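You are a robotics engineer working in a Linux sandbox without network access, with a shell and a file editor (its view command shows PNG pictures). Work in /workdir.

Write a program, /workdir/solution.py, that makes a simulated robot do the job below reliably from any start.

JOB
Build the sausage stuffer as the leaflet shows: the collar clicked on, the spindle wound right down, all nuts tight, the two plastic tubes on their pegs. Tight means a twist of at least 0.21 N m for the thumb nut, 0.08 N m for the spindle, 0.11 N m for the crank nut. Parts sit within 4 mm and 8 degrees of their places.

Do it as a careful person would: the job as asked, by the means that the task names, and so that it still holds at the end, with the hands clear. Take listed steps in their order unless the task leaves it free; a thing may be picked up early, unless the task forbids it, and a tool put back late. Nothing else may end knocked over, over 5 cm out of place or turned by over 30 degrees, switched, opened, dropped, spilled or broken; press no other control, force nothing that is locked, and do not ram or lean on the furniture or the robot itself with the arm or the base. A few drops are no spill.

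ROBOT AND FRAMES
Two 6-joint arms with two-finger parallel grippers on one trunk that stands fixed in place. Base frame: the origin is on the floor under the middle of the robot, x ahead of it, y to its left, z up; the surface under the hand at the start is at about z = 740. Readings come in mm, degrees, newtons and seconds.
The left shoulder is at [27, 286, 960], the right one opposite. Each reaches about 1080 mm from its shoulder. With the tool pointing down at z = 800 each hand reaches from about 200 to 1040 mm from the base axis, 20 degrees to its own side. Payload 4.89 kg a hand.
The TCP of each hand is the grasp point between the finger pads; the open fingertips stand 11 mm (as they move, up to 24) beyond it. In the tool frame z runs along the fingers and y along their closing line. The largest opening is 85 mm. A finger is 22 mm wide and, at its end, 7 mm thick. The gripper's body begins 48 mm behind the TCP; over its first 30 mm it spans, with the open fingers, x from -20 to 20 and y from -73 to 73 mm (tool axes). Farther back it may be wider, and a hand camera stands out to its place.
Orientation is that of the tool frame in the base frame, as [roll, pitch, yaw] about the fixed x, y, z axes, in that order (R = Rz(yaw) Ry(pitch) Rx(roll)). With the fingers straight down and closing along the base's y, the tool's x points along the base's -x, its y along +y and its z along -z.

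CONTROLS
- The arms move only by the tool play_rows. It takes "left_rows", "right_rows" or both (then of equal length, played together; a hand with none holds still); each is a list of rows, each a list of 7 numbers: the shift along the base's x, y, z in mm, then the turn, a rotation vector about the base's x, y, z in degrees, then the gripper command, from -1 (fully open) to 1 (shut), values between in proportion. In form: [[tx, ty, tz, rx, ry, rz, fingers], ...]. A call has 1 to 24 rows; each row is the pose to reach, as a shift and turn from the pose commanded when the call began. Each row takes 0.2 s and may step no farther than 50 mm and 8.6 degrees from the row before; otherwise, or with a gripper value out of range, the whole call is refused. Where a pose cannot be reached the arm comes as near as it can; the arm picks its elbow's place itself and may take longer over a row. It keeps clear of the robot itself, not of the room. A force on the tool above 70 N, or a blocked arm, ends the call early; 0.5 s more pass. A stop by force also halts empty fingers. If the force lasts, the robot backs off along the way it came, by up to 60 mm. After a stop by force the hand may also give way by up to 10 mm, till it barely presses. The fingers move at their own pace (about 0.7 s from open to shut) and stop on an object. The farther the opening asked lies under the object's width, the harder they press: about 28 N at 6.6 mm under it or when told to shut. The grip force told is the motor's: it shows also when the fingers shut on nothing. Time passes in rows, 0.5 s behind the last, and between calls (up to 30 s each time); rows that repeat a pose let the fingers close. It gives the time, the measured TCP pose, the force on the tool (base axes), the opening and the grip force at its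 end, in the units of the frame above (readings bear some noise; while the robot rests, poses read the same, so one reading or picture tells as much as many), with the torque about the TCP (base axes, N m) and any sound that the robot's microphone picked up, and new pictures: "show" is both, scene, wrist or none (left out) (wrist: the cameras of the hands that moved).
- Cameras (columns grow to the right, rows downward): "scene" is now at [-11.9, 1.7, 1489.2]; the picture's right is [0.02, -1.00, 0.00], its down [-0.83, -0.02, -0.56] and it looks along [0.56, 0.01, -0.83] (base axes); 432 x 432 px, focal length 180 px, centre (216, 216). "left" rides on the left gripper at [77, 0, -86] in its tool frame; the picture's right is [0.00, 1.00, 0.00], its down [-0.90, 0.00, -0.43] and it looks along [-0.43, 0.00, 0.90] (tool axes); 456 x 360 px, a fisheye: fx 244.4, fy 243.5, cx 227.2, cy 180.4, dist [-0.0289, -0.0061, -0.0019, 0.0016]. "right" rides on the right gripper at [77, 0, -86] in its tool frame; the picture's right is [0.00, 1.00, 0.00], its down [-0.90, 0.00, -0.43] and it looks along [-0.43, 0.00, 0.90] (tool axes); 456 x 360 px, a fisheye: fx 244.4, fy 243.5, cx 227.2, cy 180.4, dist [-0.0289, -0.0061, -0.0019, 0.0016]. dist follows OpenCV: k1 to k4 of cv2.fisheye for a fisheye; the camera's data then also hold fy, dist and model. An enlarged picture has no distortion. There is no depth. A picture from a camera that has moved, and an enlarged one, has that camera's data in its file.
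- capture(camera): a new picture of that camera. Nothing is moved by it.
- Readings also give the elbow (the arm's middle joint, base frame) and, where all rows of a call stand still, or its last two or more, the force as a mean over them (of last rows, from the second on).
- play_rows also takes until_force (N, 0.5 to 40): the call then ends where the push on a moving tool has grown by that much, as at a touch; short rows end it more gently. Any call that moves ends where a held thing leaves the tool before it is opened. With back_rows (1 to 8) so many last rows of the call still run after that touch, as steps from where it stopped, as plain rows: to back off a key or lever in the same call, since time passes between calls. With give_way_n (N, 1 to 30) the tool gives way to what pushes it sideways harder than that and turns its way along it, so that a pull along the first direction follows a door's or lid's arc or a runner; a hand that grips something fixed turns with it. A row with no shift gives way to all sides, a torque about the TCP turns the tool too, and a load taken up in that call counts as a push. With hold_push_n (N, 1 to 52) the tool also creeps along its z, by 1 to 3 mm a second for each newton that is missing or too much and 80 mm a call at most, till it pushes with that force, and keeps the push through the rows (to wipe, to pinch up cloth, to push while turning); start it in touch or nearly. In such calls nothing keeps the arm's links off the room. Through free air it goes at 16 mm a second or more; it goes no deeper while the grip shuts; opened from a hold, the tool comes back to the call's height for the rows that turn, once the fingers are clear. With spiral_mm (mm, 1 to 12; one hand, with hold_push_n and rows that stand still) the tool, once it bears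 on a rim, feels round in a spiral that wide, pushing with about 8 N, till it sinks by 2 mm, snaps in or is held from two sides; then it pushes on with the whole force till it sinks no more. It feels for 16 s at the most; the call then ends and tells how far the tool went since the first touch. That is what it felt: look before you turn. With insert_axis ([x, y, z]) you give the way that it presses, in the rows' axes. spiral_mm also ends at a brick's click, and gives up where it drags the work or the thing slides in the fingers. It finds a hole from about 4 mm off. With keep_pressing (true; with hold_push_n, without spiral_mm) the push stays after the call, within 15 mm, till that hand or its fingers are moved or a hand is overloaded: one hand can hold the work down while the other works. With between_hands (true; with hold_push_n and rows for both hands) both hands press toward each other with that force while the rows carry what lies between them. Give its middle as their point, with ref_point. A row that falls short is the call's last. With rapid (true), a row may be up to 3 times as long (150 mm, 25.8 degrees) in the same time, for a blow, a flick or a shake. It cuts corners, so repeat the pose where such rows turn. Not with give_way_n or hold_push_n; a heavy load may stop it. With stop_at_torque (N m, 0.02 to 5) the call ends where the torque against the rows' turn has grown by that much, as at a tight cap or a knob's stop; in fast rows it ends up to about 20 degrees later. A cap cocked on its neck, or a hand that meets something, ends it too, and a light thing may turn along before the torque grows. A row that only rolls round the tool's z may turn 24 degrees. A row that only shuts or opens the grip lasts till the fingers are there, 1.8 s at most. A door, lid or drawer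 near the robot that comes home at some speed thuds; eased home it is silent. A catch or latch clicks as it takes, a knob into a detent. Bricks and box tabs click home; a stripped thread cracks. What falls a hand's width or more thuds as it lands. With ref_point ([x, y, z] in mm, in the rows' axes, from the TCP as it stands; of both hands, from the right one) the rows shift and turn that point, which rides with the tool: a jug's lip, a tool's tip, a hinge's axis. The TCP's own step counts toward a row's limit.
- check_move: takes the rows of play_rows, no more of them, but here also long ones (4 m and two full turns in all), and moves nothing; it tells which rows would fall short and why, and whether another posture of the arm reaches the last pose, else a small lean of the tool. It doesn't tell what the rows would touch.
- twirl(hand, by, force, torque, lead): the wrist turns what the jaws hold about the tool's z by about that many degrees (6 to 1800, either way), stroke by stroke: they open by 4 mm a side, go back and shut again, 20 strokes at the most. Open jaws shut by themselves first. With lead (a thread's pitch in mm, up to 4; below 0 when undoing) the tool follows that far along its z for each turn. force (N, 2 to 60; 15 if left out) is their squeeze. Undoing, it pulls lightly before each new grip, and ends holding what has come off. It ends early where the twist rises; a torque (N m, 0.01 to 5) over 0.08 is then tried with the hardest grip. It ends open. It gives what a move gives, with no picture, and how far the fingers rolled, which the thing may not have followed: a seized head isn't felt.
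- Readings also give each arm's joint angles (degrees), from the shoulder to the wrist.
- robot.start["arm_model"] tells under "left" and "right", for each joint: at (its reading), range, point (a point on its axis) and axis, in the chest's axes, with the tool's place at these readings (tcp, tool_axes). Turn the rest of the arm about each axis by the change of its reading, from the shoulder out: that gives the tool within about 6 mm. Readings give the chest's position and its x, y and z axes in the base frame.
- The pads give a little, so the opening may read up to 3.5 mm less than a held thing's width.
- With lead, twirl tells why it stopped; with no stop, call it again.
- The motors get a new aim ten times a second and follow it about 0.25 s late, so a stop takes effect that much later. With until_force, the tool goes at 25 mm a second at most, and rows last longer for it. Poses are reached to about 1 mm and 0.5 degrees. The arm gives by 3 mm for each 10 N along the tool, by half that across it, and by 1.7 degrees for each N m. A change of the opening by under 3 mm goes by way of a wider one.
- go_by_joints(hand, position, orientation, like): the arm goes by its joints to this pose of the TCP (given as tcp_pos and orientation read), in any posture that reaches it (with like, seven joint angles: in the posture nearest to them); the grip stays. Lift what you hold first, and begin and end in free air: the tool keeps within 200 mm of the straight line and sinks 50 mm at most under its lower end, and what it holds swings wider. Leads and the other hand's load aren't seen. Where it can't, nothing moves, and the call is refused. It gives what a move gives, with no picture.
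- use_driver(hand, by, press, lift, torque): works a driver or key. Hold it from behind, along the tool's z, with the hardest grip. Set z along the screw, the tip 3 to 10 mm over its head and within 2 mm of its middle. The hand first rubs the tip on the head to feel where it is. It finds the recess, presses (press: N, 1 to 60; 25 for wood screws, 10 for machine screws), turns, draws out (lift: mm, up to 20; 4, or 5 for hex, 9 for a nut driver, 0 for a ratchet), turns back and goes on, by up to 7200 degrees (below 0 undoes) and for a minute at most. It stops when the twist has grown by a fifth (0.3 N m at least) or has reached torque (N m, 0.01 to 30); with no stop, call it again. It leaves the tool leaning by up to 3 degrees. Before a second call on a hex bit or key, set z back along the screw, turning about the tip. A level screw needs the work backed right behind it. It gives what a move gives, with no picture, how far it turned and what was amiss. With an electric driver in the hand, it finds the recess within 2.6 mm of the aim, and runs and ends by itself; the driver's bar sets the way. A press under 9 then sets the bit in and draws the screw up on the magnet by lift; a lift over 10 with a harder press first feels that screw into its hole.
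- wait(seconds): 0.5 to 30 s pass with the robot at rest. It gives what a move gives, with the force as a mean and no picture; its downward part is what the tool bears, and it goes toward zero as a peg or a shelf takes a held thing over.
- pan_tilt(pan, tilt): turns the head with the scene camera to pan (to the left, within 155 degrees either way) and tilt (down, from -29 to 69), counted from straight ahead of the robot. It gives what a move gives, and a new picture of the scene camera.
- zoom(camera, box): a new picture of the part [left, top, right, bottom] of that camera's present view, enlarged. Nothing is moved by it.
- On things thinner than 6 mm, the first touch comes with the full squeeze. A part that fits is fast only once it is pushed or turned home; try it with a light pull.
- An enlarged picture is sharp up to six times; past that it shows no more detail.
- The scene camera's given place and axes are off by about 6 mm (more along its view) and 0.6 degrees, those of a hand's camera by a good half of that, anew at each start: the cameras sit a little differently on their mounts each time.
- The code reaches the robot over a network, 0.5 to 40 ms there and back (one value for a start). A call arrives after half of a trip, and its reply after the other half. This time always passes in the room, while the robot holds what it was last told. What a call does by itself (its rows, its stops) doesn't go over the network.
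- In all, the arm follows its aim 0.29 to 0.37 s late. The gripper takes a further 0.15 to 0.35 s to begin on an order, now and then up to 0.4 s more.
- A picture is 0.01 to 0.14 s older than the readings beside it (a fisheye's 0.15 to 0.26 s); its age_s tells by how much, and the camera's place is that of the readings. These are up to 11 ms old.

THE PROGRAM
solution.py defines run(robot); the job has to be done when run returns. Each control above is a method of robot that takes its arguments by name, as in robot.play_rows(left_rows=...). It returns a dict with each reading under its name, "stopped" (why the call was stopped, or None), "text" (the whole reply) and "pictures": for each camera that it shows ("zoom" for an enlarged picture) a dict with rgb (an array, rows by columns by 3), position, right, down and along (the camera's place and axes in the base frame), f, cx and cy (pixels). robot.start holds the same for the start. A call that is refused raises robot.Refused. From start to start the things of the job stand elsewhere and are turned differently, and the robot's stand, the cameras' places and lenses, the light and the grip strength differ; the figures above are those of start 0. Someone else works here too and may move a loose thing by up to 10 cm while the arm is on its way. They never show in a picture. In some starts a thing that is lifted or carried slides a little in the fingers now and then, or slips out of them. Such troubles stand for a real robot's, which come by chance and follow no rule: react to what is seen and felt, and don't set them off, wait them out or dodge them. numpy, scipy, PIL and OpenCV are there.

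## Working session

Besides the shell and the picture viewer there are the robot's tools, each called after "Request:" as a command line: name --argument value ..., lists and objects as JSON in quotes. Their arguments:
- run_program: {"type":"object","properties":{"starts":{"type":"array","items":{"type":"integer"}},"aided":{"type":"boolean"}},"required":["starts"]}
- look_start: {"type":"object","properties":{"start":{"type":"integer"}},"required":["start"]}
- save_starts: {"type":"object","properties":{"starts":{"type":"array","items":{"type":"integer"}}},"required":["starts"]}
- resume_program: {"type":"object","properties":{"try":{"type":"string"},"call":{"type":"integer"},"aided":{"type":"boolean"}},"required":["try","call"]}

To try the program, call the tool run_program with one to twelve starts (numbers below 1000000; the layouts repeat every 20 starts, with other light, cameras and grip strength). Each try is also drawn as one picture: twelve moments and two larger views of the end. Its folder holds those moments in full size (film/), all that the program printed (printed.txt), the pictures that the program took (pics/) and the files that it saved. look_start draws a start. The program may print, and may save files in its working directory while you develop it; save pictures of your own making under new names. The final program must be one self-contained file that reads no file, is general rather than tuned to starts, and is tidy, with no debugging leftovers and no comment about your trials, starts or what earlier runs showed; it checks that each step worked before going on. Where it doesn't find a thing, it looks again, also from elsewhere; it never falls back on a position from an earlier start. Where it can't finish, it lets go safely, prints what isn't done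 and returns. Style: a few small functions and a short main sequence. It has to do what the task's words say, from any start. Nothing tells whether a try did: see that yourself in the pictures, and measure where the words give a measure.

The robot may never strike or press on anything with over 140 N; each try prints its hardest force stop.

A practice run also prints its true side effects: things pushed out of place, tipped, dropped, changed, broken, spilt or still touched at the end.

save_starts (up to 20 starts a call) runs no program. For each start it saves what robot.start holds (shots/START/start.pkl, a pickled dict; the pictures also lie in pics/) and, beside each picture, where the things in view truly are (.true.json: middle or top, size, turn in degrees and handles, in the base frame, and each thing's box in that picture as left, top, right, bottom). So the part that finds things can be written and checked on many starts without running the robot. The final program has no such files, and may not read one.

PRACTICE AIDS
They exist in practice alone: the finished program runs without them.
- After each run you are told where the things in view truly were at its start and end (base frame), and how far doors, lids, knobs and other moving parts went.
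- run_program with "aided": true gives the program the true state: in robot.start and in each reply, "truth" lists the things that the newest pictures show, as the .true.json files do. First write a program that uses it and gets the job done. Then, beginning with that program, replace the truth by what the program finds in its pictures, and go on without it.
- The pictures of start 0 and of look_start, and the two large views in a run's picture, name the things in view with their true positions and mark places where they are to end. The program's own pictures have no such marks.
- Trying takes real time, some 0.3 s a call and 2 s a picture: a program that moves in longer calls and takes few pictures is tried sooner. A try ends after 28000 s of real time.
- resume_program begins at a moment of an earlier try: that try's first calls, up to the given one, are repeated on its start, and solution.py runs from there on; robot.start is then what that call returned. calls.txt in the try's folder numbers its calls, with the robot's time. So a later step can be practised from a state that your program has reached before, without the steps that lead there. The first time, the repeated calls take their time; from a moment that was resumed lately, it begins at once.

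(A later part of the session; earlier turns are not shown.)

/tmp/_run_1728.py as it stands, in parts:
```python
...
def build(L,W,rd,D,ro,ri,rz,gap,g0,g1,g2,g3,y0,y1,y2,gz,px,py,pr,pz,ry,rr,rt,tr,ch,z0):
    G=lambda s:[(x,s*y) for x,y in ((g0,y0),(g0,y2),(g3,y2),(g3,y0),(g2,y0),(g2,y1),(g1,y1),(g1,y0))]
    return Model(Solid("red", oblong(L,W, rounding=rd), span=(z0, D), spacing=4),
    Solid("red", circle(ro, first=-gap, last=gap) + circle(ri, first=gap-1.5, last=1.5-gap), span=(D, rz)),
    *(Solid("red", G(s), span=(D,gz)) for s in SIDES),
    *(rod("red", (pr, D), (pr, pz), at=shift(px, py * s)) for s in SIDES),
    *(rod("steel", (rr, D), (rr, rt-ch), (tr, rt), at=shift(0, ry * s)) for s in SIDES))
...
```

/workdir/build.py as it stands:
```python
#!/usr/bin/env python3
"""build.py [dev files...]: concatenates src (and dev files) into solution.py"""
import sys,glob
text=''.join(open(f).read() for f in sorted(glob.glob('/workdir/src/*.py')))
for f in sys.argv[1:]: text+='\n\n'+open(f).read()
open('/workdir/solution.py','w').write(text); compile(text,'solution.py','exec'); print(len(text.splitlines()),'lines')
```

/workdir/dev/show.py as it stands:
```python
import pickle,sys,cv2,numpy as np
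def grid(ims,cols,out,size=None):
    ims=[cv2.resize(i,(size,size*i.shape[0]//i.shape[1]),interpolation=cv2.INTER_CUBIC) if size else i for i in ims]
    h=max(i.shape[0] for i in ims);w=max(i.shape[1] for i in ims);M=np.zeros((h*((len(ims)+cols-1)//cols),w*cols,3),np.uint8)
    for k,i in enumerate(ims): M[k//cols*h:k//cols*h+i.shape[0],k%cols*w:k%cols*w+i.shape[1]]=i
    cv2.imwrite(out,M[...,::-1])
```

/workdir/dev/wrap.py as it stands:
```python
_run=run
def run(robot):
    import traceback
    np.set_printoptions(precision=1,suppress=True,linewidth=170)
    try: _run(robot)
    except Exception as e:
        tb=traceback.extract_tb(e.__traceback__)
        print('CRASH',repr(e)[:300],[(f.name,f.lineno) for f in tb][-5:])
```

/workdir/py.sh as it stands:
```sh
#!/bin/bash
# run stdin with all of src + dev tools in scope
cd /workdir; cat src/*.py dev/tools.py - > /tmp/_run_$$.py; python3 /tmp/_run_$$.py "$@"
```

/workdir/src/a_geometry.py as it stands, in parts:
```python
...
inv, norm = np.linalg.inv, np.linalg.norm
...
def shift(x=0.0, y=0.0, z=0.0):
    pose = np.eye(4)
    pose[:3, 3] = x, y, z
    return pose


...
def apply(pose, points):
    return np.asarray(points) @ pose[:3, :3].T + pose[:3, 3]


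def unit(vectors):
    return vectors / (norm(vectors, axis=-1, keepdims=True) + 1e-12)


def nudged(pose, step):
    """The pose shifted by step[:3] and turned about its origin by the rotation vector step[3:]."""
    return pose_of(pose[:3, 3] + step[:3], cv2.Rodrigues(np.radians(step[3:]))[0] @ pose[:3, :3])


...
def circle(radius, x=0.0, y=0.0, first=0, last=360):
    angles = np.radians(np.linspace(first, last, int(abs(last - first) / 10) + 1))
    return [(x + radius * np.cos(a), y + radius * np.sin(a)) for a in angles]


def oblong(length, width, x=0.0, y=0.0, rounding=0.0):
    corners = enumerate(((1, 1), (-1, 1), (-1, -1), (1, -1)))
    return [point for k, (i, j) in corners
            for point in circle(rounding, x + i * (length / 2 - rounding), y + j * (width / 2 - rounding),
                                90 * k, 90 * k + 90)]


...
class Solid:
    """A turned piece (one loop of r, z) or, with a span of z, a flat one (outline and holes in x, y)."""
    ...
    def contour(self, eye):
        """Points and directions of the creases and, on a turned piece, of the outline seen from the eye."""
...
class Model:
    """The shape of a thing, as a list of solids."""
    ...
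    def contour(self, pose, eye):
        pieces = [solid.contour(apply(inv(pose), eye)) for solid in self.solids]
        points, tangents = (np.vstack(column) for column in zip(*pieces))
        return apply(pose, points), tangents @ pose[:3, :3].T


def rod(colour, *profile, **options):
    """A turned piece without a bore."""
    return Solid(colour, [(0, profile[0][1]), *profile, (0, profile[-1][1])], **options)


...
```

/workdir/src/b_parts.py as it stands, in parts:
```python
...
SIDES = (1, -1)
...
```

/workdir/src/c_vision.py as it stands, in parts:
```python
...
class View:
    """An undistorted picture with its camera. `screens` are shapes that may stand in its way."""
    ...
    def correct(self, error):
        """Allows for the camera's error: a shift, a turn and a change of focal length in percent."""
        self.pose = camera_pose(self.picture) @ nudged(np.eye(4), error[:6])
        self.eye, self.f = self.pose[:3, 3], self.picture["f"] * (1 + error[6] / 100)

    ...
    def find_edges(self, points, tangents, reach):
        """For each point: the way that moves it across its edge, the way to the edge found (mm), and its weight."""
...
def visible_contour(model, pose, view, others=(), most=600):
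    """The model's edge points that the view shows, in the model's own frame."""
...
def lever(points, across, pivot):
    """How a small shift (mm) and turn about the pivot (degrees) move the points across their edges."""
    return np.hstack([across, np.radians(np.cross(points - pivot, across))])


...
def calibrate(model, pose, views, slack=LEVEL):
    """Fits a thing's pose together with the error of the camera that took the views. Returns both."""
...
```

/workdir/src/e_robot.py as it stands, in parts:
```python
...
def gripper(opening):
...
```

Request:
run_program --starts '[111,112,113,114,115,116,117,118,119]' --aided true

```text
start 111: the program ran to its end; ended at 85 s after 40 calls; force stops 0; side effects: none; picture: runs/015_start111/film.png
truly, at the start (base frame, mm): stuffer base middle [640.0, -184.0, 825.0], turned -83.0 degrees; stuffer barrel middle [724.0, 18.0, 790.0], turned -93.0 degrees; steel tube middle [533.0, -3.0, 766.0], turned -93.0 degrees; locking fork middle [645.0, 12.0, 777.0], turned -93.0 degrees; piston middle [745.0, 167.0, 794.0], turned -93.0 degrees; piston seal middle [477.0, 166.0, 754.0], turned 103.0 degrees; seal plate middle [615.0, 268.0, 754.0], turned -96.0 degrees; stuffer bridge middle [711.0, -442.0, 764.0], turned -89.0 degrees; spacer middle [760.0, -350.0, 810.0], turned -90.0 degrees; washer middle [615.0, -350.0, 757.0], turned -90.0 degrees; white tube middle [760.0, -490.0, 790.0], turned -90.0 degrees; spacer middle [760.0, -405.0, 810.0], turned -90.0 degrees; washer middle [615.0, -405.0, 757.0], turned -90.0 degrees; black tube middle [861.0, -599.0, 751.0], turned 104.0 degrees; crank middle [524.0, -488.0, 771.0], turned 97.0 degrees; stem collar middle [576.0, 69.0, 755.0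], turned 141.0 degrees
truly, at the end (base frame, mm): stuffer base middle [640.0, -184.0, 825.0], turned -83.0 degrees; stuffer barrel middle [724.0, 18.0, 790.0], turned -93.0 degrees; steel tube middle [533.0, -3.0, 766.0], turned -93.0 degrees; locking fork middle [645.0, 12.0, 777.0], turned -93.0 degrees; piston middle [745.0, 167.0, 794.0], turned -93.0 degrees; piston seal middle [477.0, 166.0, 754.0], turned 103.0 degrees; seal plate middle [615.0, 268.0, 754.0], turned -96.0 degrees; stuffer bridge middle [711.0, -442.0, 764.0], turned -89.0 degrees; spacer middle [760.0, -350.0, 810.0], turned -90.0 degrees; washer middle [615.0, -350.0, 757.0], turned -90.0 degrees; white tube middle [760.0, -490.0, 790.0], turned -90.0 degrees; spacer middle [760.0, -405.0, 810.0], turned -90.0 degrees; washer middle [615.0, -405.0, 757.0], turned -90.0 degrees; black tube middle [861.0, -599.0, 751.0], turned 104.0 degrees; crank middle [524.0, -488.0, 771.0], turned 97.0 degrees; stem collar middle [576.0, 69.0, 755.0], turned 141.0 degrees
left [-3.66 -3.13 -4.53 -0.44  0.46 -0.07 -0.88] [-1.66 -0.09 -1.69] 0.69 5
right [-1.96  1.12 -6.23 -0.31  0.64 -0.34 -0.89] [-1.7  -0.32 -1.37] 0.66 5

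start 112: the program ran to its end; ended at 83 s after 39 calls; force stops 0; side effects: none; picture: runs/015_start112/film.png
truly, at the start (base frame, mm): stuffer base middle [483.0, -76.0, 825.0], turned 84.0 degrees; stuffer barrel middle [621.0, 115.0, 790.0], turned -93.0 degrees; steel tube middle [430.0, 94.0, 766.0], turned -93.0 degrees; locking fork middle [542.0, 109.0, 777.0], turned -93.0 degrees; piston middle [641.0, 265.0, 794.0], turned -93.0 degrees; piston seal middle [372.0, 285.0, 755.0], turned -66.0 degrees; seal plate middle [527.0, 281.0, 765.0], turned -58.0 degrees; stuffer bridge middle [597.0, -294.0, 765.0], turned 93.0 degrees; spacer middle [660.0, -250.0, 810.0], turned -90.0 degrees; washer middle [515.0, -250.0, 757.0], turned -90.0 degrees; white tube middle [767.0, -387.0, 752.0], turned 98.0 degrees; spacer middle [660.0, -305.0, 810.0], turned -90.0 degrees; washer middle [515.0, -305.0, 757.0], turned -90.0 degrees; black tube middle [629.0, -465.0, 790.0], turned 10.0 degrees; crank middle [729.0, -515.0, 763.0], turned -55.0 degrees; stem collar middle [401.0, 196.0, 755.0], turned -82.0 degrees
truly, at the end (base frame, mm): stuffer base middle [483.0, -76.0, 825.0], turned 84.0 degrees; stuffer barrel middle [621.0, 115.0, 790.0], turned -93.0 degrees; steel tube middle [430.0, 94.0, 766.0], turned -93.0 degrees; locking fork middle [542.0, 109.0, 777.0], turned -93.0 degrees; piston middle [641.0, 265.0, 794.0], turned -93.0 degrees; piston seal middle [372.0, 285.0, 755.0], turned -66.0 degrees; seal plate middle [527.0, 281.0, 765.0], turned -58.0 degrees; stuffer bridge middle [597.0, -294.0, 765.0], turned 93.0 degrees; spacer middle [660.0, -250.0, 810.0], turned -90.0 degrees; washer middle [515.0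, -250.0, 757.0], turned -90.0 degrees; white tube middle [767.0, -387.0, 752.0], turned 98.0 degrees; spacer middle [660.0, -305.0, 810.0], turned -90.0 degrees; washer middle [515.0, -305.0, 757.0], turned -90.0 degrees; black tube middle [629.0, -465.0, 790.0], turned 10.0 degrees; crank middle [729.0, -515.0, 763.0], turned -55.0 degrees; stem collar middle [401.0, 196.0, 755.0], turned -82.0 degrees
left [ 0.44  2.55 -3.92 -0.46 -0.02 -0.08 -0.76] [-0.35 -1.17 -1.79] 0.73 5
right [-2.04 -1.41  5.19 -0.29 -0.2   0.15 -1.4 ] [-0.05 -1.36 -1.49] 0.69 5

start 113: the program ran to its end; ended at 83 s after 39 calls; force stops 0; side effects: none; picture: runs/015_start113/film.png
truly, at the start (base frame, mm): stuffer base middle [500.0, -34.0, 825.0], turned -90.0 degrees; stuffer barrel middle [561.0, 154.0, 790.0], turned -94.0 degrees; steel tube middle [370.0, 136.0, 766.0], turned -94.0 degrees; locking fork middle [481.0, 149.0, 777.0], turned -94.0 degrees; piston middle [583.0, 303.0, 794.0], turned -94.0 degrees; piston seal middle [332.0, 343.0, 755.0], turned 33.0 degrees; seal plate middle [466.0, 403.0, 754.0], turned 38.0 degrees; stuffer bridge middle [535.0, -270.0, 765.0], turned -90.0 degrees; spacer middle [610.0, -200.0, 810.0], turned -90.0 degrees; washer middle [465.0, -200.0, 757.0], turned -90.0 degrees; white tube middle [601.0, -314.0, 790.0], turned -171.0 degrees; spacer middle [610.0, -255.0, 810.0], turned -90.0 degrees; washer middle [465.0, -255.0, 757.0], turned -90.0 degrees; black tube middle [511.0, -511.0, 751.0], turned -172.0 degrees; crank middle [673.0, -415.0, 763.0], turned 68.0 degrees; stem collar middle [421.0, 199.0, 755.0], turned -45.0 degrees
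truly, at the end (base frame, mm): stuffer base middle [500.0, -34.0, 825.0], turned -90.0 degrees; stuffer barrel middle [561.0, 154.0, 790.0], turned -94.0 degrees; steel tube middle [370.0, 136.0, 766.0], turned -94.0 degrees; locking fork middle [481.0, 149.0, 777.0], turned -94.0 degrees; piston middle [583.0, 303.0, 794.0], turned -94.0 degrees; piston seal middle [332.0, 343.0, 755.0], turned 33.0 degrees; seal plate middle [466.0, 403.0, 754.0], turned 38.0 degrees; stuffer bridge middle [535.0, -270.0, 765.0], turned -90.0 degrees; spacer middle [610.0, -200.0, 810.0], turned -90.0 degrees; washer middle [465.0, -200.0, 757.0], turned -90.0 degrees; white tube middle [601.0, -314.0, 790.0], turned -171.0 degrees; spacer middle [610.0, -255.0, 810.0], turned -90.0 degrees; washer middle [465.0, -255.0, 757.0], turned -90.0 degrees; black tube middle [511.0, -511.0, 751.0], turned -172.0 degrees; crank middle [673.0, -415.0, 763.0], turned 68.0 degrees; stem collar middle [421.0, 199.0, 755.0], turned -45.0 degrees
left [-0.65 -2.21 -5.19 -0.41 -0.36  0.43 -0.46] [-0.83 -1.9  -2.1 ] 0.69 5
right [ 0.85 -0.16 -1.72 -0.34 -0.07 -0.15 -0.87] [-0.3  -1.85 -1.81] 0.68 5

start 114: the program ran to its end; ended at 83 s after 40 calls; force stops 0; side effects: none; picture: runs/015_start114/film.png
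truly, at the start (base frame, mm): stuffer base middle [566.0, -163.0, 825.0], turned -92.0 degrees; stuffer barrel middle [634.0, 20.0, 790.0], turned -90.0 degrees; steel tube middle [444.0, -10.0, 766.0], turned -90.0 degrees; locking fork middle [555.0, 10.0, 777.0], turned -90.0 degrees; piston middle [647.0, 170.0, 794.0], turned -90.0 degrees; piston seal middle [373.0, 228.0, 753.0], turned -50.0 degrees; seal plate middle [502.0, 200.0, 765.0], turned -10.0 degrees; stuffer bridge middle [564.0, -378.0, 765.0], turned 120.0 degrees; spacer middle [660.0, -350.0, 810.0], turned -90.0 degrees; washer middle [515.0, -350.0, 757.0], turned -90.0 degrees; white tube middle [670.0, -527.0, 790.0], turned -104.0 degrees; spacer middle [660.0, -405.0, 810.0], turned -90.0 degrees; washer middle [515.0, -405.0, 757.0], turned -90.0 degrees; black tube middle [703.0, -613.0, 782.0], turned 76.0 degrees; crank middle [517.0, -592.0, 759.0], turned 10.0 degrees; stem collar middle [523.0, 58.0, 755.0], turned 28.0 degrees
truly, at the end (base frame, mm): stuffer base middle [566.0, -163.0, 825.0], turned -92.0 degrees; stuffer barrel middle [634.0, 20.0, 790.0], turned -90.0 degrees; steel tube middle [444.0, -10.0, 766.0], turned -90.0 degrees; locking fork middle [555.0, 10.0, 777.0], turned -90.0 degrees; piston middle [647.0, 170.0, 794.0], turned -90.0 degrees; piston seal middle [373.0, 228.0, 753.0], turned -50.0 degrees; seal plate middle [502.0, 200.0, 765.0], turned -10.0 degrees; stuffer bridge middle [564.0, -378.0, 765.0], turned 120.0 degrees; spacer middle [660.0, -350.0, 810.0], turned -90.0 degrees; washer middle [515.0, -350.0, 757.0], turned -90.0 degrees; white tube middle [670.0, -527.0, 790.0], turned -104.0 degrees; spacer middle [660.0, -405.0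, 810.0], turned -90.0 degrees; washer middle [515.0, -405.0, 757.0], turned -90.0 degrees; black tube middle [703.0, -613.0, 782.0], turned 76.0 degrees; crank middle [517.0, -592.0, 759.0], turned 10.0 degrees; stem collar middle [523.0, 58.0, 755.0], turned 28.0 degrees
left [ 2.81  1.97 -5.01  0.14  0.1   0.11 -0.37] [-0.98  0.   -1.63] 0.73 5
right [ 4.95  2.71 -3.7  -0.32 -0.31 -0.14 -0.88] [-0.59 -0.29 -1.63] 0.72 5

start 115: the program ran to its end; ended at 83 s after 40 calls; force stops 0; side effects: none; picture: runs/015_start115/film.png
truly, at the start (base frame, mm): stuffer base middle [568.0, -139.0, 825.0], turned -91.0 degrees; stuffer barrel middle [634.0, 70.0, 790.0], turned -90.0 degrees; steel tube middle [444.0, 40.0, 766.0], turned -90.0 degrees; locking fork middle [555.0, 60.0, 777.0], turned -90.0 degrees; piston middle [647.0, 220.0, 794.0], turned -90.0 degrees; piston seal middle [379.0, 203.0, 754.0], turned -120.0 degrees; seal plate middle [463.0, 317.0, 753.0], turned 96.0 degrees; stuffer bridge middle [516.0, -584.0, 749.0], turned 7.0 degrees; spacer middle [660.0, -300.0, 810.0], turned -90.0 degrees; washer middle [515.0, -300.0, 757.0], turned -90.0 degrees; white tube middle [668.0, -413.0, 790.0], turned -155.0 degrees; spacer middle [660.0, -355.0, 810.0], turned -90.0 degrees; washer middle [515.0, -355.0, 757.0], turned -90.0 degrees; black tube middle [660.0, -510.0, 790.0], turned -90.0 degrees; crank middle [392.0, -309.0, 771.0], turned 179.0 degrees; stem collar middle [426.0, 91.0, 755.0], turned 116.0 degrees
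truly, at the end (base frame, mm): stuffer base middle [568.0, -139.0, 825.0], turned -91.0 degrees; stuffer barrel middle [634.0, 70.0, 790.0], turned -90.0 degrees; steel tube middle [444.0, 40.0, 766.0], turned -90.0 degrees; locking fork middle [555.0, 60.0, 777.0], turned -90.0 degrees; piston middle [647.0, 220.0, 794.0], turned -90.0 degrees; piston seal middle [379.0, 203.0, 754.0], turned -120.0 degrees; seal plate middle [463.0, 317.0, 753.0], turned 96.0 degrees; stuffer bridge middle [516.0, -584.0, 749.0], turned 7.0 degrees; spacer middle [660.0, -300.0, 810.0], turned -90.0 degrees; washer middle [515.0, -300.0, 757.0], turned -90.0 degrees; white tube middle [668.0, -413.0, 790.0], turned -155.0 degrees; spacer middle [660.0, -355.0, 810.0], turned -90.0 degrees; washer middle [515.0, -355.0, 757.0], turned -90.0 degrees; black tube middle [660.0, -510.0, 790.0], turned -90.0 degrees; crank middle [392.0, -309.0, 771.0], turned 179.0 degrees; stem collar middle [426.0, 91.0, 755.0], turned 116.0 degrees
left [-0.69  3.51  7.71 -0.18 -0.16 -0.03 -0.73] [ 0.03  0.69 -1.18] 0.68 5
right [-4.02  1.46 -3.48 -0.59  0.39 -0.23 -0.34] [-0.14  0.34 -1.94] 0.72 5

start 116: the program ran to its end; ended at 83 s after 39 calls; force stops 0; side effects: none; picture: runs/015_start116/film.png
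truly, at the start (base frame, mm): stuffer base middle [515.0, -66.0, 825.0], turned -85.0 degrees; stuffer barrel middle [582.0, 128.0, 790.0], turned -90.0 degrees; steel tube middle [393.0, 98.0, 766.0], turned -90.0 degrees; locking fork middle [504.0, 118.0, 777.0], turned -90.0 degrees; piston middle [596.0, 278.0, 794.0], turned -90.0 degrees; piston seal middle [347.0, 363.0, 750.0], turned -84.0 degrees; seal plate middle [492.0, 278.0, 765.0], turned -90.0 degrees; stuffer bridge middle [696.0, -452.0, 749.0], turned -112.0 degrees; spacer middle [610.0, -250.0, 810.0], turned -90.0 degrees; washer middle [465.0, -250.0, 757.0], turned -90.0 degrees; white tube middle [593.0, -368.0, 790.0], turned 21.0 degrees; spacer middle [610.0, -305.0, 810.0], turned -90.0 degrees; washer middle [465.0, -305.0, 757.0], turned -90.0 degrees; black tube middle [554.0, -562.0, 782.0], turned -40.0 degrees; crank middle [422.0, -522.0, 763.0], turned 158.0 degrees; stem collar middle [377.0, 268.0, 755.0], turned -98.0 degrees
truly, at the end (base frame, mm): stuffer base middle [515.0, -66.0, 825.0], turned -85.0 degrees; stuffer barrel middle [582.0, 128.0, 790.0], turned -90.0 degrees; steel tube middle [393.0, 98.0, 766.0], turned -90.0 degrees; locking fork middle [504.0, 118.0, 777.0], turned -90.0 degrees; piston middle [596.0, 278.0, 794.0], turned -90.0 degrees; piston seal middle [347.0, 363.0, 750.0], turned -84.0 degrees; seal plate middle [492.0, 278.0, 765.0], turned -90.0 degrees; stuffer bridge middle [696.0, -452.0, 749.0], turned -112.0 degrees; spacer middle [610.0, -250.0, 810.0], turned -90.0 degrees; washer middle [465.0, -250.0, 757.0], turned -90.0 degrees; white tube middle [593.0, -368.0, 790.0], turned 21.0 degrees; spacer middle [610.0, -305.0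, 810.0], turned -90.0 degrees; washer middle [465.0, -305.0, 757.0], turned -90.0 degrees; black tube middle [554.0, -562.0, 782.0], turned -40.0 degrees; crank middle [422.0, -522.0, 763.0], turned 158.0 degrees; stem collar middle [377.0, 268.0, 755.0], turned -98.0 degrees
left [ 2.91 -0.82 -3.96 -0.11  0.12  0.41 -0.62] [ 1.7  -0.12 -1.52] 0.74 5
right [ 0.73  2.08  3.75 -0.42  0.01 -0.52 -0.56] [ 1.41  0.32 -1.34] 0.67 5

start 117: the program ran to its end; ended at 83 s after 39 calls; force stops 0; side effects: none; picture: runs/015_start117/film.png
truly, at the start (base frame, mm): stuffer base middle [522.0, 31.0, 825.0], turned -88.0 degrees; stuffer barrel middle [584.0, 220.0, 790.0], turned -90.0 degrees; steel tube middle [394.0, 190.0, 766.0], turned -90.0 degrees; locking fork middle [505.0, 210.0, 777.0], turned -90.0 degrees; piston middle [597.0, 370.0, 794.0], turned -90.0 degrees; piston seal middle [323.0, 382.0, 754.0], turned 31.0 degrees; seal plate middle [493.0, 370.0, 765.0], turned -90.0 degrees; stuffer bridge middle [535.0, -196.0, 765.0], turned 96.0 degrees; spacer middle [610.0, -150.0, 810.0], turned -90.0 degrees; washer middle [465.0, -150.0, 757.0], turned -90.0 degrees; white tube middle [635.0, -327.0, 790.0], turned -46.0 degrees; spacer middle [610.0, -205.0, 810.0], turned -90.0 degrees; washer middle [465.0, -205.0, 757.0], turned -90.0 degrees; black tube middle [488.0, -478.0, 782.0], turned -36.0 degrees; crank middle [344.0, -341.0, 771.0], turned -86.0 degrees; stem collar middle [364.0, 287.0, 755.0], turned 63.0 degrees
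truly, at the end (base frame, mm): stuffer base middle [522.0, 31.0, 825.0], turned -88.0 degrees; stuffer barrel middle [584.0, 220.0, 790.0], turned -90.0 degrees; steel tube middle [394.0, 190.0, 766.0], turned -90.0 degrees; locking fork middle [505.0, 210.0, 777.0], turned -90.0 degrees; piston middle [597.0, 370.0, 794.0], turned -90.0 degrees; piston seal middle [323.0, 382.0, 754.0], turned 31.0 degrees; seal plate middle [493.0, 370.0, 765.0], turned -90.0 degrees; stuffer bridge middle [535.0, -196.0, 765.0], turned 96.0 degrees; spacer middle [610.0, -150.0, 810.0], turned -90.0 degrees; washer middle [465.0, -150.0, 757.0], turned -90.0 degrees; white tube middle [635.0, -327.0, 790.0], turned -46.0 degrees; spacer middle [610.0, -205.0, 810.0], turned -90.0 degrees; washer middle [465.0, -205.0, 757.0], turned -90.0 degrees; black tube middle [488.0, -478.0, 782.0], turned -36.0 degrees; crank middle [344.0, -341.0, 771.0], turned -86.0 degrees; stem collar middle [364.0, 287.0, 755.0], turned 63.0 degrees
left [-2.68 -5.44 -6.41 -0.88  0.4  -0.14 -0.93] [-1.13 -1.6  -1.59] 0.64 5
right [-1.69  0.47  7.93 -0.18  0.03  0.05 -0.67] [-0.71 -1.43 -1.71] 0.72 5

start 118: the program ran to its end; ended at 82 s after 40 calls; force stops 0; side effects: none; picture: runs/015_start118/film.png
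truly, at the start (base frame, mm): stuffer base middle [670.0, -137.0, 825.0], turned -89.0 degrees; stuffer barrel middle [718.0, 67.0, 790.0], turned -91.0 degrees; steel tube middle [528.0, 40.0, 766.0], turned -91.0 degrees; locking fork middle [639.0, 58.0, 777.0], turned -91.0 degrees; piston middle [734.0, 216.0, 794.0], turned -91.0 degrees; piston seal middle [491.0, 244.0, 756.0], turned 16.0 degrees; seal plate middle [628.0, 296.0, 755.0], turned -12.0 degrees; stuffer bridge middle [676.0, -369.0, 765.0], turned -89.0 degrees; spacer middle [749.0, -298.0, 810.0], turned -89.0 degrees; washer middle [604.0, -301.0, 757.0], turned -89.0 degrees; white tube middle [753.0, -403.0, 790.0], turned -164.0 degrees; spacer middle [750.0, -353.0, 810.0], turned -89.0 degrees; washer middle [605.0, -356.0, 757.0], turned -89.0 degrees; black tube middle [762.0, -609.0, 751.0], turned 22.0 degrees; crank middle [601.0, -399.0, 760.0], turned -20.0 degrees; stem collar middle [510.0, 145.0, 755.0], turned 63.0 degrees
truly, at the end (base frame, mm): stuffer base middle [670.0, -137.0, 825.0], turned -89.0 degrees; stuffer barrel middle [718.0, 67.0, 790.0], turned -91.0 degrees; steel tube middle [528.0, 40.0, 766.0], turned -91.0 degrees; locking fork middle [639.0, 58.0, 777.0], turned -91.0 degrees; piston middle [734.0, 216.0, 794.0], turned -91.0 degrees; piston seal middle [491.0, 244.0, 756.0], turned 16.0 degrees; seal plate middle [628.0, 296.0, 755.0], turned -12.0 degrees; stuffer bridge middle [676.0, -369.0, 765.0], turned -89.0 degrees; spacer middle [749.0, -298.0, 810.0], turned -89.0 degrees; washer middle [604.0, -301.0, 757.0], turned -89.0 degrees; white tube middle [753.0, -403.0, 790.0], turned -164.0 degrees; spacer middle [750.0, -353.0, 810.0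], turned -89.0 degrees; washer middle [605.0, -356.0, 757.0], turned -89.0 degrees; black tube middle [762.0, -609.0, 751.0], turned 22.0 degrees; crank middle [601.0, -399.0, 760.0], turned -20.0 degrees; stem collar middle [510.0, 145.0, 755.0], turned 63.0 degrees
left [-2.42  2.22 -1.43 -0.31 -0.06 -0.08 -0.66] [-0.87 -0.12 -1.46] 0.71 5
right [ 3.14 -0.19  1.27 -0.3   0.17 -0.37 -0.49] [-0.87 -0.57 -1.79] 0.73 5

start 119: the program ran to its end; ended at 81 s after 39 calls; force stops 0; side effects: none; picture: runs/015_start119/film.png
truly, at the start (base frame, mm): stuffer base middle [463.0, -79.0, 825.0], turned -90.0 degrees; stuffer barrel middle [534.0, 120.0, 790.0], turned -90.0 degrees; steel tube middle [344.0, 90.0, 766.0], turned -90.0 degrees; locking fork middle [455.0, 110.0, 777.0], turned -90.0 degrees; piston middle [547.0, 270.0, 794.0], turned -90.0 degrees; piston seal middle [294.0, -8.0, 744.0], turned -65.0 degrees; seal plate middle [302.0, 189.0, 757.0], turned -77.0 degrees; stuffer bridge middle [528.0, -549.0, 749.0], turned -22.0 degrees; spacer middle [560.0, -250.0, 810.0], turned -90.0 degrees; washer middle [415.0, -250.0, 757.0], turned -90.0 degrees; white tube middle [560.0, -390.0, 790.0], turned -90.0 degrees; spacer middle [560.0, -305.0, 810.0], turned -90.0 degrees; washer middle [415.0, -305.0, 757.0], turned -90.0 degrees; black tube middle [560.0, -460.0, 790.0], turned -90.0 degrees; crank middle [621.0, -352.0, 763.0], turned -107.0 degrees; stem collar middle [463.0, 202.0, 755.0], turned 22.0 degrees
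truly, at the end (base frame, mm): stuffer base middle [463.0, -79.0, 825.0], turned -90.0 degrees; stuffer barrel middle [534.0, 120.0, 790.0], turned -90.0 degrees; steel tube middle [344.0, 90.0, 766.0], turned -90.0 degrees; locking fork middle [455.0, 110.0, 777.0], turned -90.0 degrees; piston middle [547.0, 270.0, 794.0], turned -90.0 degrees; piston seal middle [294.0, -8.0, 744.0], turned -65.0 degrees; seal plate middle [302.0, 189.0, 757.0], turned -77.0 degrees; stuffer bridge middle [528.0, -549.0, 749.0], turned -22.0 degrees; spacer middle [560.0, -250.0, 810.0], turned -90.0 degrees; washer middle [415.0, -250.0, 757.0], turned -90.0 degrees; white tube middle [560.0, -390.0, 790.0], turned -90.0 degrees; spacer middle [560.0, -305.0, 810.0], turned -90.0 degrees; washer middle [415.0, -305.0, 757.0], turned -90.0 degrees; black tube middle [560.0, -460.0, 790.0], turned -90.0 degrees; crank middle [621.0, -352.0, 763.0], turned -107.0 degrees; stem collar middle [463.0, 202.0, 755.0], turned 22.0 degrees
left [-1.19 -0.55 -0.34 -0.47  0.01 -0.39 -0.97] [-0.36  0.58 -0.95] 0.72 5
right [-4.51  0.08 -1.97 -0.11 -0.25 -0.26 -0.89] [-0.57  0.16 -1.66] 0.74 5
```

```bash
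cd /workdir
cat dev/shapes.py
```

```text
V9=pickle.load(open('runs/009_start2/views.pkl','rb'))
cams=pickle.load(open('dev/cams2.pkl','rb'))
FS={'left':1.0,'right':1.0}
def views(*tags):
    out=[mkview(p,cams) for p in V9 if p['tag'] in tags]
    for v in out: v.f*=FS[v.hand]
    return out
ALONG=turn('y',-90)
ON=[30,30,.001,.001,.001,30]
def barrel(R,r,H,F,sz,sr,sl,si): return Model(Solid('steel',[(0,0),(R,0),(R,H),(r,H),(r,F),(0,F)]),Solid('steel',[(si,44),(sr,44),(sr,sl-2),(sr-1,sl),(si,sl)],at=shift(z=sz)@ALONG))
def tubeb(fr,ft,cr,cz,nz,nr,ni,H): return Model(Solid('steel',[(11,0),(fr,0),(fr,ft),(cr,ft),(cr,cz),(nr,nz),(nr,H),(ni,H),(ni,nz),(11,cz-1)]))
def fork(W,H,T,w,h): return Model(Solid('black',[(-W,0),(-w,0),(-w,h),(w,h),(w,0),(W,0),(W,H),(-W,H)],span=(-T,T),at=turn('xyz',90,0,90)))
def piston(R,h,r,h2,s,H,c): return Model(rod('white',(R,0),(R,h),(r,h),(r,h2),(s,h2),(s,H-c),(s-c,H)))
def plate(R,h,r,i,H): return Model(Solid('steel',[(i,0),(R,0),(R,h),(r,h),(r,H),(i,H)]))
def ring(i,o,H): return Model(sleeve('x',i,o,0,H))
def bridge(L,W,H,y,hr,bi,bo,bz): return Model(Solid('red',oblong(W,L),circle(hr,0,y),circle(hr,0,-y),circle(bi+1),span=(0,H)),sleeve('brass',bi,bo,H-10,bz))
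def crank(b,w,rd,e,er,H,q,hx,r0,r1,z1,c,HH):
    out=circle(rd,-b+rd,w-rd,90,180)+circle(rd,-b+rd,rd-w,180,270)+[(8,-w)]+circle(er,e,0,-87,87)+[(8,w)]
    return Model(Solid('red',out,oblong(2*q,2*q),span=(0,H)),rod('black',(r0,H),(r1,z1),(r1-c*.3,HH-c*.35),(r1-c,HH),at=shift(hx)))
def spindle(r,h0,R,h1,q,h2,s,H,yaw): return Model(rod('steel',(r,0),(r,h0),(R,h0),(R,h1)),Solid('steel',oblong(2*q,2*q),span=(h1,h2),at=turn('z',yaw)),rod('steel',(s,h2),(s,H)))
def cap(R,h,r,H): return Model(rod('black',(R,0),(R,h),(r,H)))
JOBS={
'barrel':(barrel,dict(R=45,r=42.8,H=85,F=3,sz=18,sr=10,sl=72,si=8),shift(597.5,171,748),ON,('barrel','fork')),
'steel':(tubeb,dict(fr=17.5,ft=3,cr=13,cz=24,nz=34,nr=10,ni=9,H=85),shift(437,141,766)@ALONG,FREE,('steel',)),
'fork':(fork,dict(W=29.5,H=58,T=2,w=14.5,h=33),shift(505,161,748),ON,('fork',)),
'piston':(piston,dict(R=41,h=6,r=32.5,h2=15,s=8,H=92,c=1.5),shift(597,321,748),ON,('piston',)),
'plate':(plate,dict(R=39,h=3,r=14,i=9,H=18),shift(493,321,756),ON,('plate',)),
'collar':(ring,dict(i=8.6,o=13,H=14),shift(483,248,748),ON,('collar',)),
'seal':(ring,dict(i=33,o=41,H=9),shift(323,317,751)@turn('y',-14),FREE,('seal',)),
'spacer':(ring,dict(i=5,o=8,H=125),shift(610,-254,748),ON,('spacer',)),
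'washer':(ring,dict(i=5,o=11,H=3),shift(465,-254,756),ON,('washer',)),
'bridge':(bridge,dict(L=176,W=30,H=14,y=75,hr=5,bi=7.5,bo=13,bz=19),shift(535,-269,756),ON,('bridge',)),
'white':(tubeb,dict(fr=17.5,ft=3,cr=13,cz=24,nz=34,nr=7.5,ni=6.3,H=85),shift(582,-391,748),ON,('white','black')),
'black':(tubeb,dict(fr=17.5,ft=3,cr=13,cz=24,nz=34,nr=5,ni=4,H=85),shift(644,-419,748),ON,('black',)),
}
```

```bash
cd /workdir; cat >> dev/tools.py <<'EOF'
def dataset(i):
    f=(glob.glob(f'/workdir/runs/01[45]_start{100+i}/data.pkl')+glob.glob(f'/workdir/runs/013_start{i}/data.pkl'))[0]
    return pickle.load(open(f,'rb'))
def hview(p,error): return View(p,error,[(gripper(round(float(p['opening']))),p['tcp'])])
EOF
./py.sh <<'EOF'
def base(L,W,rd,D,b,Ri,Ro,Rh,gap,g0,g1,g2,g3,y0,y1,y2,Gh,px,py,pr,ph,ry,rr,rh,rc):
    ai,ao=180-np.degrees(np.arcsin(gap/Ri)),180-np.degrees(np.arcsin(gap/Ro))
    def guide(s): return [(-x,s*y) for x,y in ((g0,y0),(g0,y2),(g3,y2),(g3,y0),(g2,y0),(g2,y1),(g1,y1),(g1,y0))]
    return Model(Solid("red", oblong(L, W, rounding=rd), span=(b, D), spacing=4),
    Solid("red", circle(Ro, first=-ao, last=ao) + circle(Ri, first=ai, last=-ai), span=(D, Rh)),
    *(Solid("red", guide(side), span=(D, Gh)) for side in SIDES),
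    *(rod("red", (pr, D), (pr, ph), at=shift(-px, py * side)) for side in SIDES),
    *(rod("steel", (rr, D), (rr, rh-1.4), (rc, rh), at=shift(0, ry * side)) for side in SIDES))
prm=dict(L=185,W=197.3,rd=14,D=14.6,b=0,Ri=46.55,Ro=51.7,Rh=30.6,gap=12.4,g0=64.8,g1=60.9,g2=55.4,g3=51.9,y0=22.3,y1=31.1,y2=34.2,Gh=34.7,px=68.8,py=73.9,pr=10.65,ph=29.5,ry=74.9,rr=3.9,rh=171,rc=2.95)
keys=[k for k in prm if k not in('b',)]; p0=dict(prm)
G=[]
for i in (0,2,5,7,9,12,14,16):
    d=dataset(i); g=dict(pose=d['left']['base']@shift(z=1.4),cams=[])
    for n in ('left','right'): g['cams'].append(dict(e=d[n]['error'].copy(),views=[hview(p,d[n]['error']) for p in d[n]['cal']+d[n]['survey'][1:]]))
    G.append(g)
K=len(keys); n=K+3+20*len(G); glob_=np.zeros(3)
sig=np.array([3,3,5,.3,.3,.3,.4])
for reach in (1,.7,.5,.5,.4,.4):
    m=base(**prm); ms=[base(**{**prm,k:prm[k]+.1}) for k in keys]
    H=np.eye(n)*1e-3; b=np.zeros(n); W=[]
    for i,k in enumerate(keys): H[i,i]+=1; b[i]+=p0[k]-prm[k]
    H[K:K+3,K:K+3]+=np.eye(3)*np.array([1,1,1]); b[K:K+3]-=glob_
    for gi,g in enumerate(G):
        o=K+3+20*gi; T=g['pose']; H[o+3,o+3]+=1e6; H[o+4,o+4]+=1e6
        for ci,c in enumerate(g['cams']):
            oc=o+6+7*ci; H[oc:oc+7,oc:oc+7]+=np.diag(1/sig**2); b[oc:oc+7]-=c['e']/sig**2
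            for v in c['views']:
                pts,tan=visible_contour(m,T,v,most=500)
                if len(pts)<30: continue
                pts=apply(T,pts); tan=tan@T[:3,:3].T
                ac,gap,w=v.find_edges(pts,tan,reach); J=np.zeros((len(pts),n)); W.append(w)
                for i,mm in enumerate(ms):
                    q,qt=mm.contour(T,v.eye)
                    _,j=cKDTree(np.hstack([q,5*qt])).query(np.hstack([pts,5*tan])); dd=q[j]-pts
                    mt=unit(qt[j]+tan); dd=dd-mt*(dd*mt).sum(1,keepdims=True)
                    J[:,i]=np.clip((dd*ac).sum(1)/.1,-2,2)*(norm(dd,axis=1)<.4)
                J[:,o:o+6]=lever(pts,ac,T[:3,3])
                loc,sw=apply(inv(v.pose),pts),ac@v.pose[:3,:3]
                J[:,oc:oc+6]=-lever(loc,sw,0); J[:,oc+6]=(loc*sw)[:,:2].sum(1)/100
                J[:,K:K+2]=sw[:,:2]*loc[:,2:]/v.f; J[:,K+2]=J[:,oc+6]
                ww=w/reach**2/10
                H+=J.T*ww@J; b+=J.T@(ww*gap)
    st=np.linalg.solve(H,b)
    for i,k in enumerate(keys): prm[k]+=st[i]
    glob_+=st[K:K+3]
    for gi,g in enumerate(G):
        o=K+3+20*gi; g['pose']=nudged(g['pose'],st[o:o+6])
        for ci,c in enumerate(g['cams']):
            c['e']+=st[o+6+7*ci:][:7]
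            for v in c['views']: v.correct(c['e']+np.r_[0,0,0,0,0,0,glob_[2]]); v.centre=np.array([v.picture['cx'],v.picture['cy']])-.5+glob_[:2]
    print(reach,np.concatenate(W).mean(),glob_)
print(' '.join(f'{k}={prm[k]:.2f}' for k in keys))
E=np.array([c['e'] for g in G for c in g['cams']]); print(E.mean(0),E.std(0)); print([round(g['pose'][2,3],2) for g in G])
EOF
```

```text
1 0.6200226451913355 [-0.04 -0.07 -0.57]
0.7 0.6119641681625165 [-0.07  0.01 -0.42]
0.5 0.630614188021388 [-0.01  0.07 -0.29]
0.5 0.654373863899997 [ 0.07  0.16 -0.24]
0.4 0.6727186316529434 [ 0.13  0.24 -0.21]
0.4 0.6846615910761161 [ 0.18  0.28 -0.19]
L=183.26 W=195.60 rd=14.43 D=15.52 Ri=46.09 Ro=51.11 Rh=31.80 gap=12.09 g0=63.91 g1=60.55 g2=54.71 g3=51.42 y0=22.04 y1=30.58 y2=33.77 Gh=35.51 px=68.06 py=73.11 pr=10.53 ph=30.57 ry=74.14 rr=3.90 rh=170.94 rc=2.98
[ 1.15  0.04  0.63 -0.14  0.03 -0.09 -0.  ] [1.72 2.13 4.   0.15 0.2  0.24 0.14]
[np.float64(739.1), np.float64(739.68), np.float64(739.14), np.float64(739.34), np.float64(738.76), np.float64(739.02), np.float64(738.93), np.float64(738.91)]
```

```bash
cd /workdir; cat > dev/jointfit.py <<'EOF'
def base(L,W,rd,D,b,Ri,Ro,Rh,gap,g0,g1,g2,g3,y0,y1,y2,Gh,px,py,pr,ph,ry,rr,rh,rc):
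    ai,ao=180-np.degrees(np.arcsin(gap/Ri)),180-np.degrees(np.arcsin(gap/Ro))
    def guide(s): return [(-x,s*y) for x,y in ((g0,y0),(g0,y2),(g3,y2),(g3,y0),(g2,y0),(g2,y1),(g1,y1),(g1,y0))]
    return Model(Solid("red", oblong(L, W, rounding=rd), span=(b, D), spacing=4),
    Solid("red", circle(Ro, first=-ao, last=ao) + circle(Ri, first=ai, last=-ai), span=(D, Rh)),
    *(Solid("red", guide(side), span=(D, Gh)) for side in SIDES),
    *(rod("red", (pr, D), (pr, ph), at=shift(-px, py * side)) for side in SIDES),
    *(rod("steel", (rr, D), (rr, rh-1.4), (rc, rh), at=shift(0, ry * side)) for side in SIDES))
prm=dict(L=183.26,W=195.60,rd=14.43,D=15.52,b=0,Ri=46.09,Ro=51.11,Rh=31.80,gap=12.09,g0=63.91,g1=60.55,g2=54.71,g3=51.42,y0=22.04,y1=30.58,y2=33.77,Gh=35.51,px=68.06,py=73.11,pr=10.53,ph=30.57,ry=74.14,rr=3.90,rh=170.94,rc=2.98)
keys=[k for k in prm if k not in('b',)]; p0=dict(prm)
G=[]; glob_=np.array([float(sys.argv[1])]*2+[0])
def setv(v,e): v.correct(e+np.r_[0,0,0,0,0,0,glob_[2]]); v.centre=np.array([v.picture['cx'],v.picture['cy']])-.5+glob_[:2]
for i in eval(sys.argv[2]):
    d=dataset(i); g=dict(pose=d['left']['base']@shift(z=.5),cams=[])
    for n in ('left','right'):
        vs=[hview(p,d[n]['error']) for p in d[n]['cal']+d[n]['survey'][1:]]
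        g['pose'],e=calibrate(base(**prm),g['pose'],vs[:5]); g['cams'].append(dict(e=e,views=vs))
        for v in vs: setv(v,e)
    G.append(g)
K=len(keys); n=K+3+20*len(G)
sig=np.array([3,3,5,.3,.3,.3,.4])
for reach in (1,.7,.7,.7,.7,.7,.5,.5,.5,.5,.5,.5):
    m=base(**prm); ms=[base(**{**prm,k:prm[k]+.1}) for k in keys]
    H=np.eye(n)*1e-3; b=np.zeros(n); W=[]
    for i,k in enumerate(keys): H[i,i]+=.3; b[i]+=.3*(p0[k]-prm[k])
    H[K:K+3,K:K+3]+=np.eye(3); b[K:K+3]-=glob_
    for gi,g in enumerate(G):
        o=K+3+20*gi; T=g['pose']; H[o+3,o+3]+=1e6; H[o+4,o+4]+=1e6
        for ci,c in enumerate(g['cams']):
            oc=o+6+7*ci; H[oc:oc+7,oc:oc+7]+=np.diag(1/sig**2); b[oc:oc+7]-=c['e']/sig**2
            for v in c['views']:
                pts,tan=visible_contour(m,T,v,most=300)
                if len(pts)<30: continue
                pts=apply(T,pts); tan=tan@T[:3,:3].T
                ac,gap,w=v.find_edges(pts,tan,reach); J=np.zeros((len(pts),n)); W.append(w)
                for i,mm in enumerate(ms):
                    q,qt=mm.contour(T,v.eye)
                    _,j=cKDTree(np.hstack([q,5*qt])).query(np.hstack([pts,5*tan])); dd=q[j]-pts
                    mt=unit(qt[j]+tan); dd=dd-mt*(dd*mt).sum(1,keepdims=True)
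                    J[:,i]=np.clip((dd*ac).sum(1)/.1,-2,2)*(norm(dd,axis=1)<.4)
                J[:,o:o+6]=lever(pts,ac,T[:3,3])
                loc,sw=apply(inv(v.pose),pts),ac@v.pose[:3,:3]
                J[:,oc:oc+6]=-lever(loc,sw,0); J[:,oc+6]=(loc*sw)[:,:2].sum(1)/100
                J[:,K:K+2]=sw[:,:2]*loc[:,2:]/v.f; J[:,K+2]=J[:,oc+6]
                ww=w/reach**2/5
                H+=J.T*ww@J; b+=J.T@(ww*gap)
    st=1.6*np.linalg.solve(H,b)
    for i,k in enumerate(keys): prm[k]+=st[i]
    glob_+=st[K:K+3]
    for gi,g in enumerate(G):
        o=K+3+20*gi; g['pose']=nudged(g['pose'],st[o:o+6])
        for ci,c in enumerate(g['cams']):
            c['e']+=st[o+6+7*ci:][:7]
            for v in c['views']: setv(v,c['e'])
print(reach,np.concatenate(W).mean(),glob_)
print(' '.join(f'{k}={prm[k]:.2f}' for k in keys))
E=np.array([c['e'] for g in G for c in g['cams']]); print(E.mean(0),E.std(0)); print(np.array([g['pose'][2,3] for g in G]))
EOF
export OMP_NUM_THREADS=1 OPENBLAS_NUM_THREADS=1; (./py.sh 0 "(1,3,4,6,8,10)" < dev/jointfit.py > /tmp/a.txt &  ./py.sh 0.5 "(11,13,15,17,18,19)" < dev/jointfit.py > /tmp/b.txt; wait); cat /tmp/a.txt /tmp/b.txt
```

```text
0.5 0.6861452028599517 [ 0.15  0.53 -0.3 ]
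L=182.89 W=195.20 rd=14.11 D=18.13 Ri=46.03 Ro=51.06 Rh=34.34 gap=11.96 g0=63.82 g1=60.48 g2=54.70 g3=51.36 y0=22.16 y1=30.56 y2=33.73 Gh=38.08 px=67.98 py=72.88 pr=10.51 ph=33.41 ry=74.09 rr=3.89 rh=173.32 rc=3.02
[ 0.07 -1.35 -1.26 -0.14 -0.04 -0.   -0.  ] [1.93 2.41 4.99 0.2  0.2  0.21 0.1 ]
[736.67 736.64 736.26 736.33 736.96 735.79]
0.5 0.6657050435881271 [ 0.38  0.51 -0.29]
L=182.94 W=195.09 rd=14.04 D=18.39 Ri=46.03 Ro=51.10 Rh=34.52 gap=11.99 g0=63.86 g1=60.55 g2=54.81 g3=51.43 y0=22.21 y1=30.59 y2=33.74 Gh=38.38 px=68.01 py=72.91 pr=10.53 ph=33.79 ry=74.14 rr=3.87 rh=173.61 rc=3.06
[-1.14 -0.32  1.25 -0.28  0.04 -0.02 -0.  ] [2.02 2.12 4.72 0.18 0.16 0.2  0.16]
[736.16 735.63 736.17 735.93 735.93 736.37]
```

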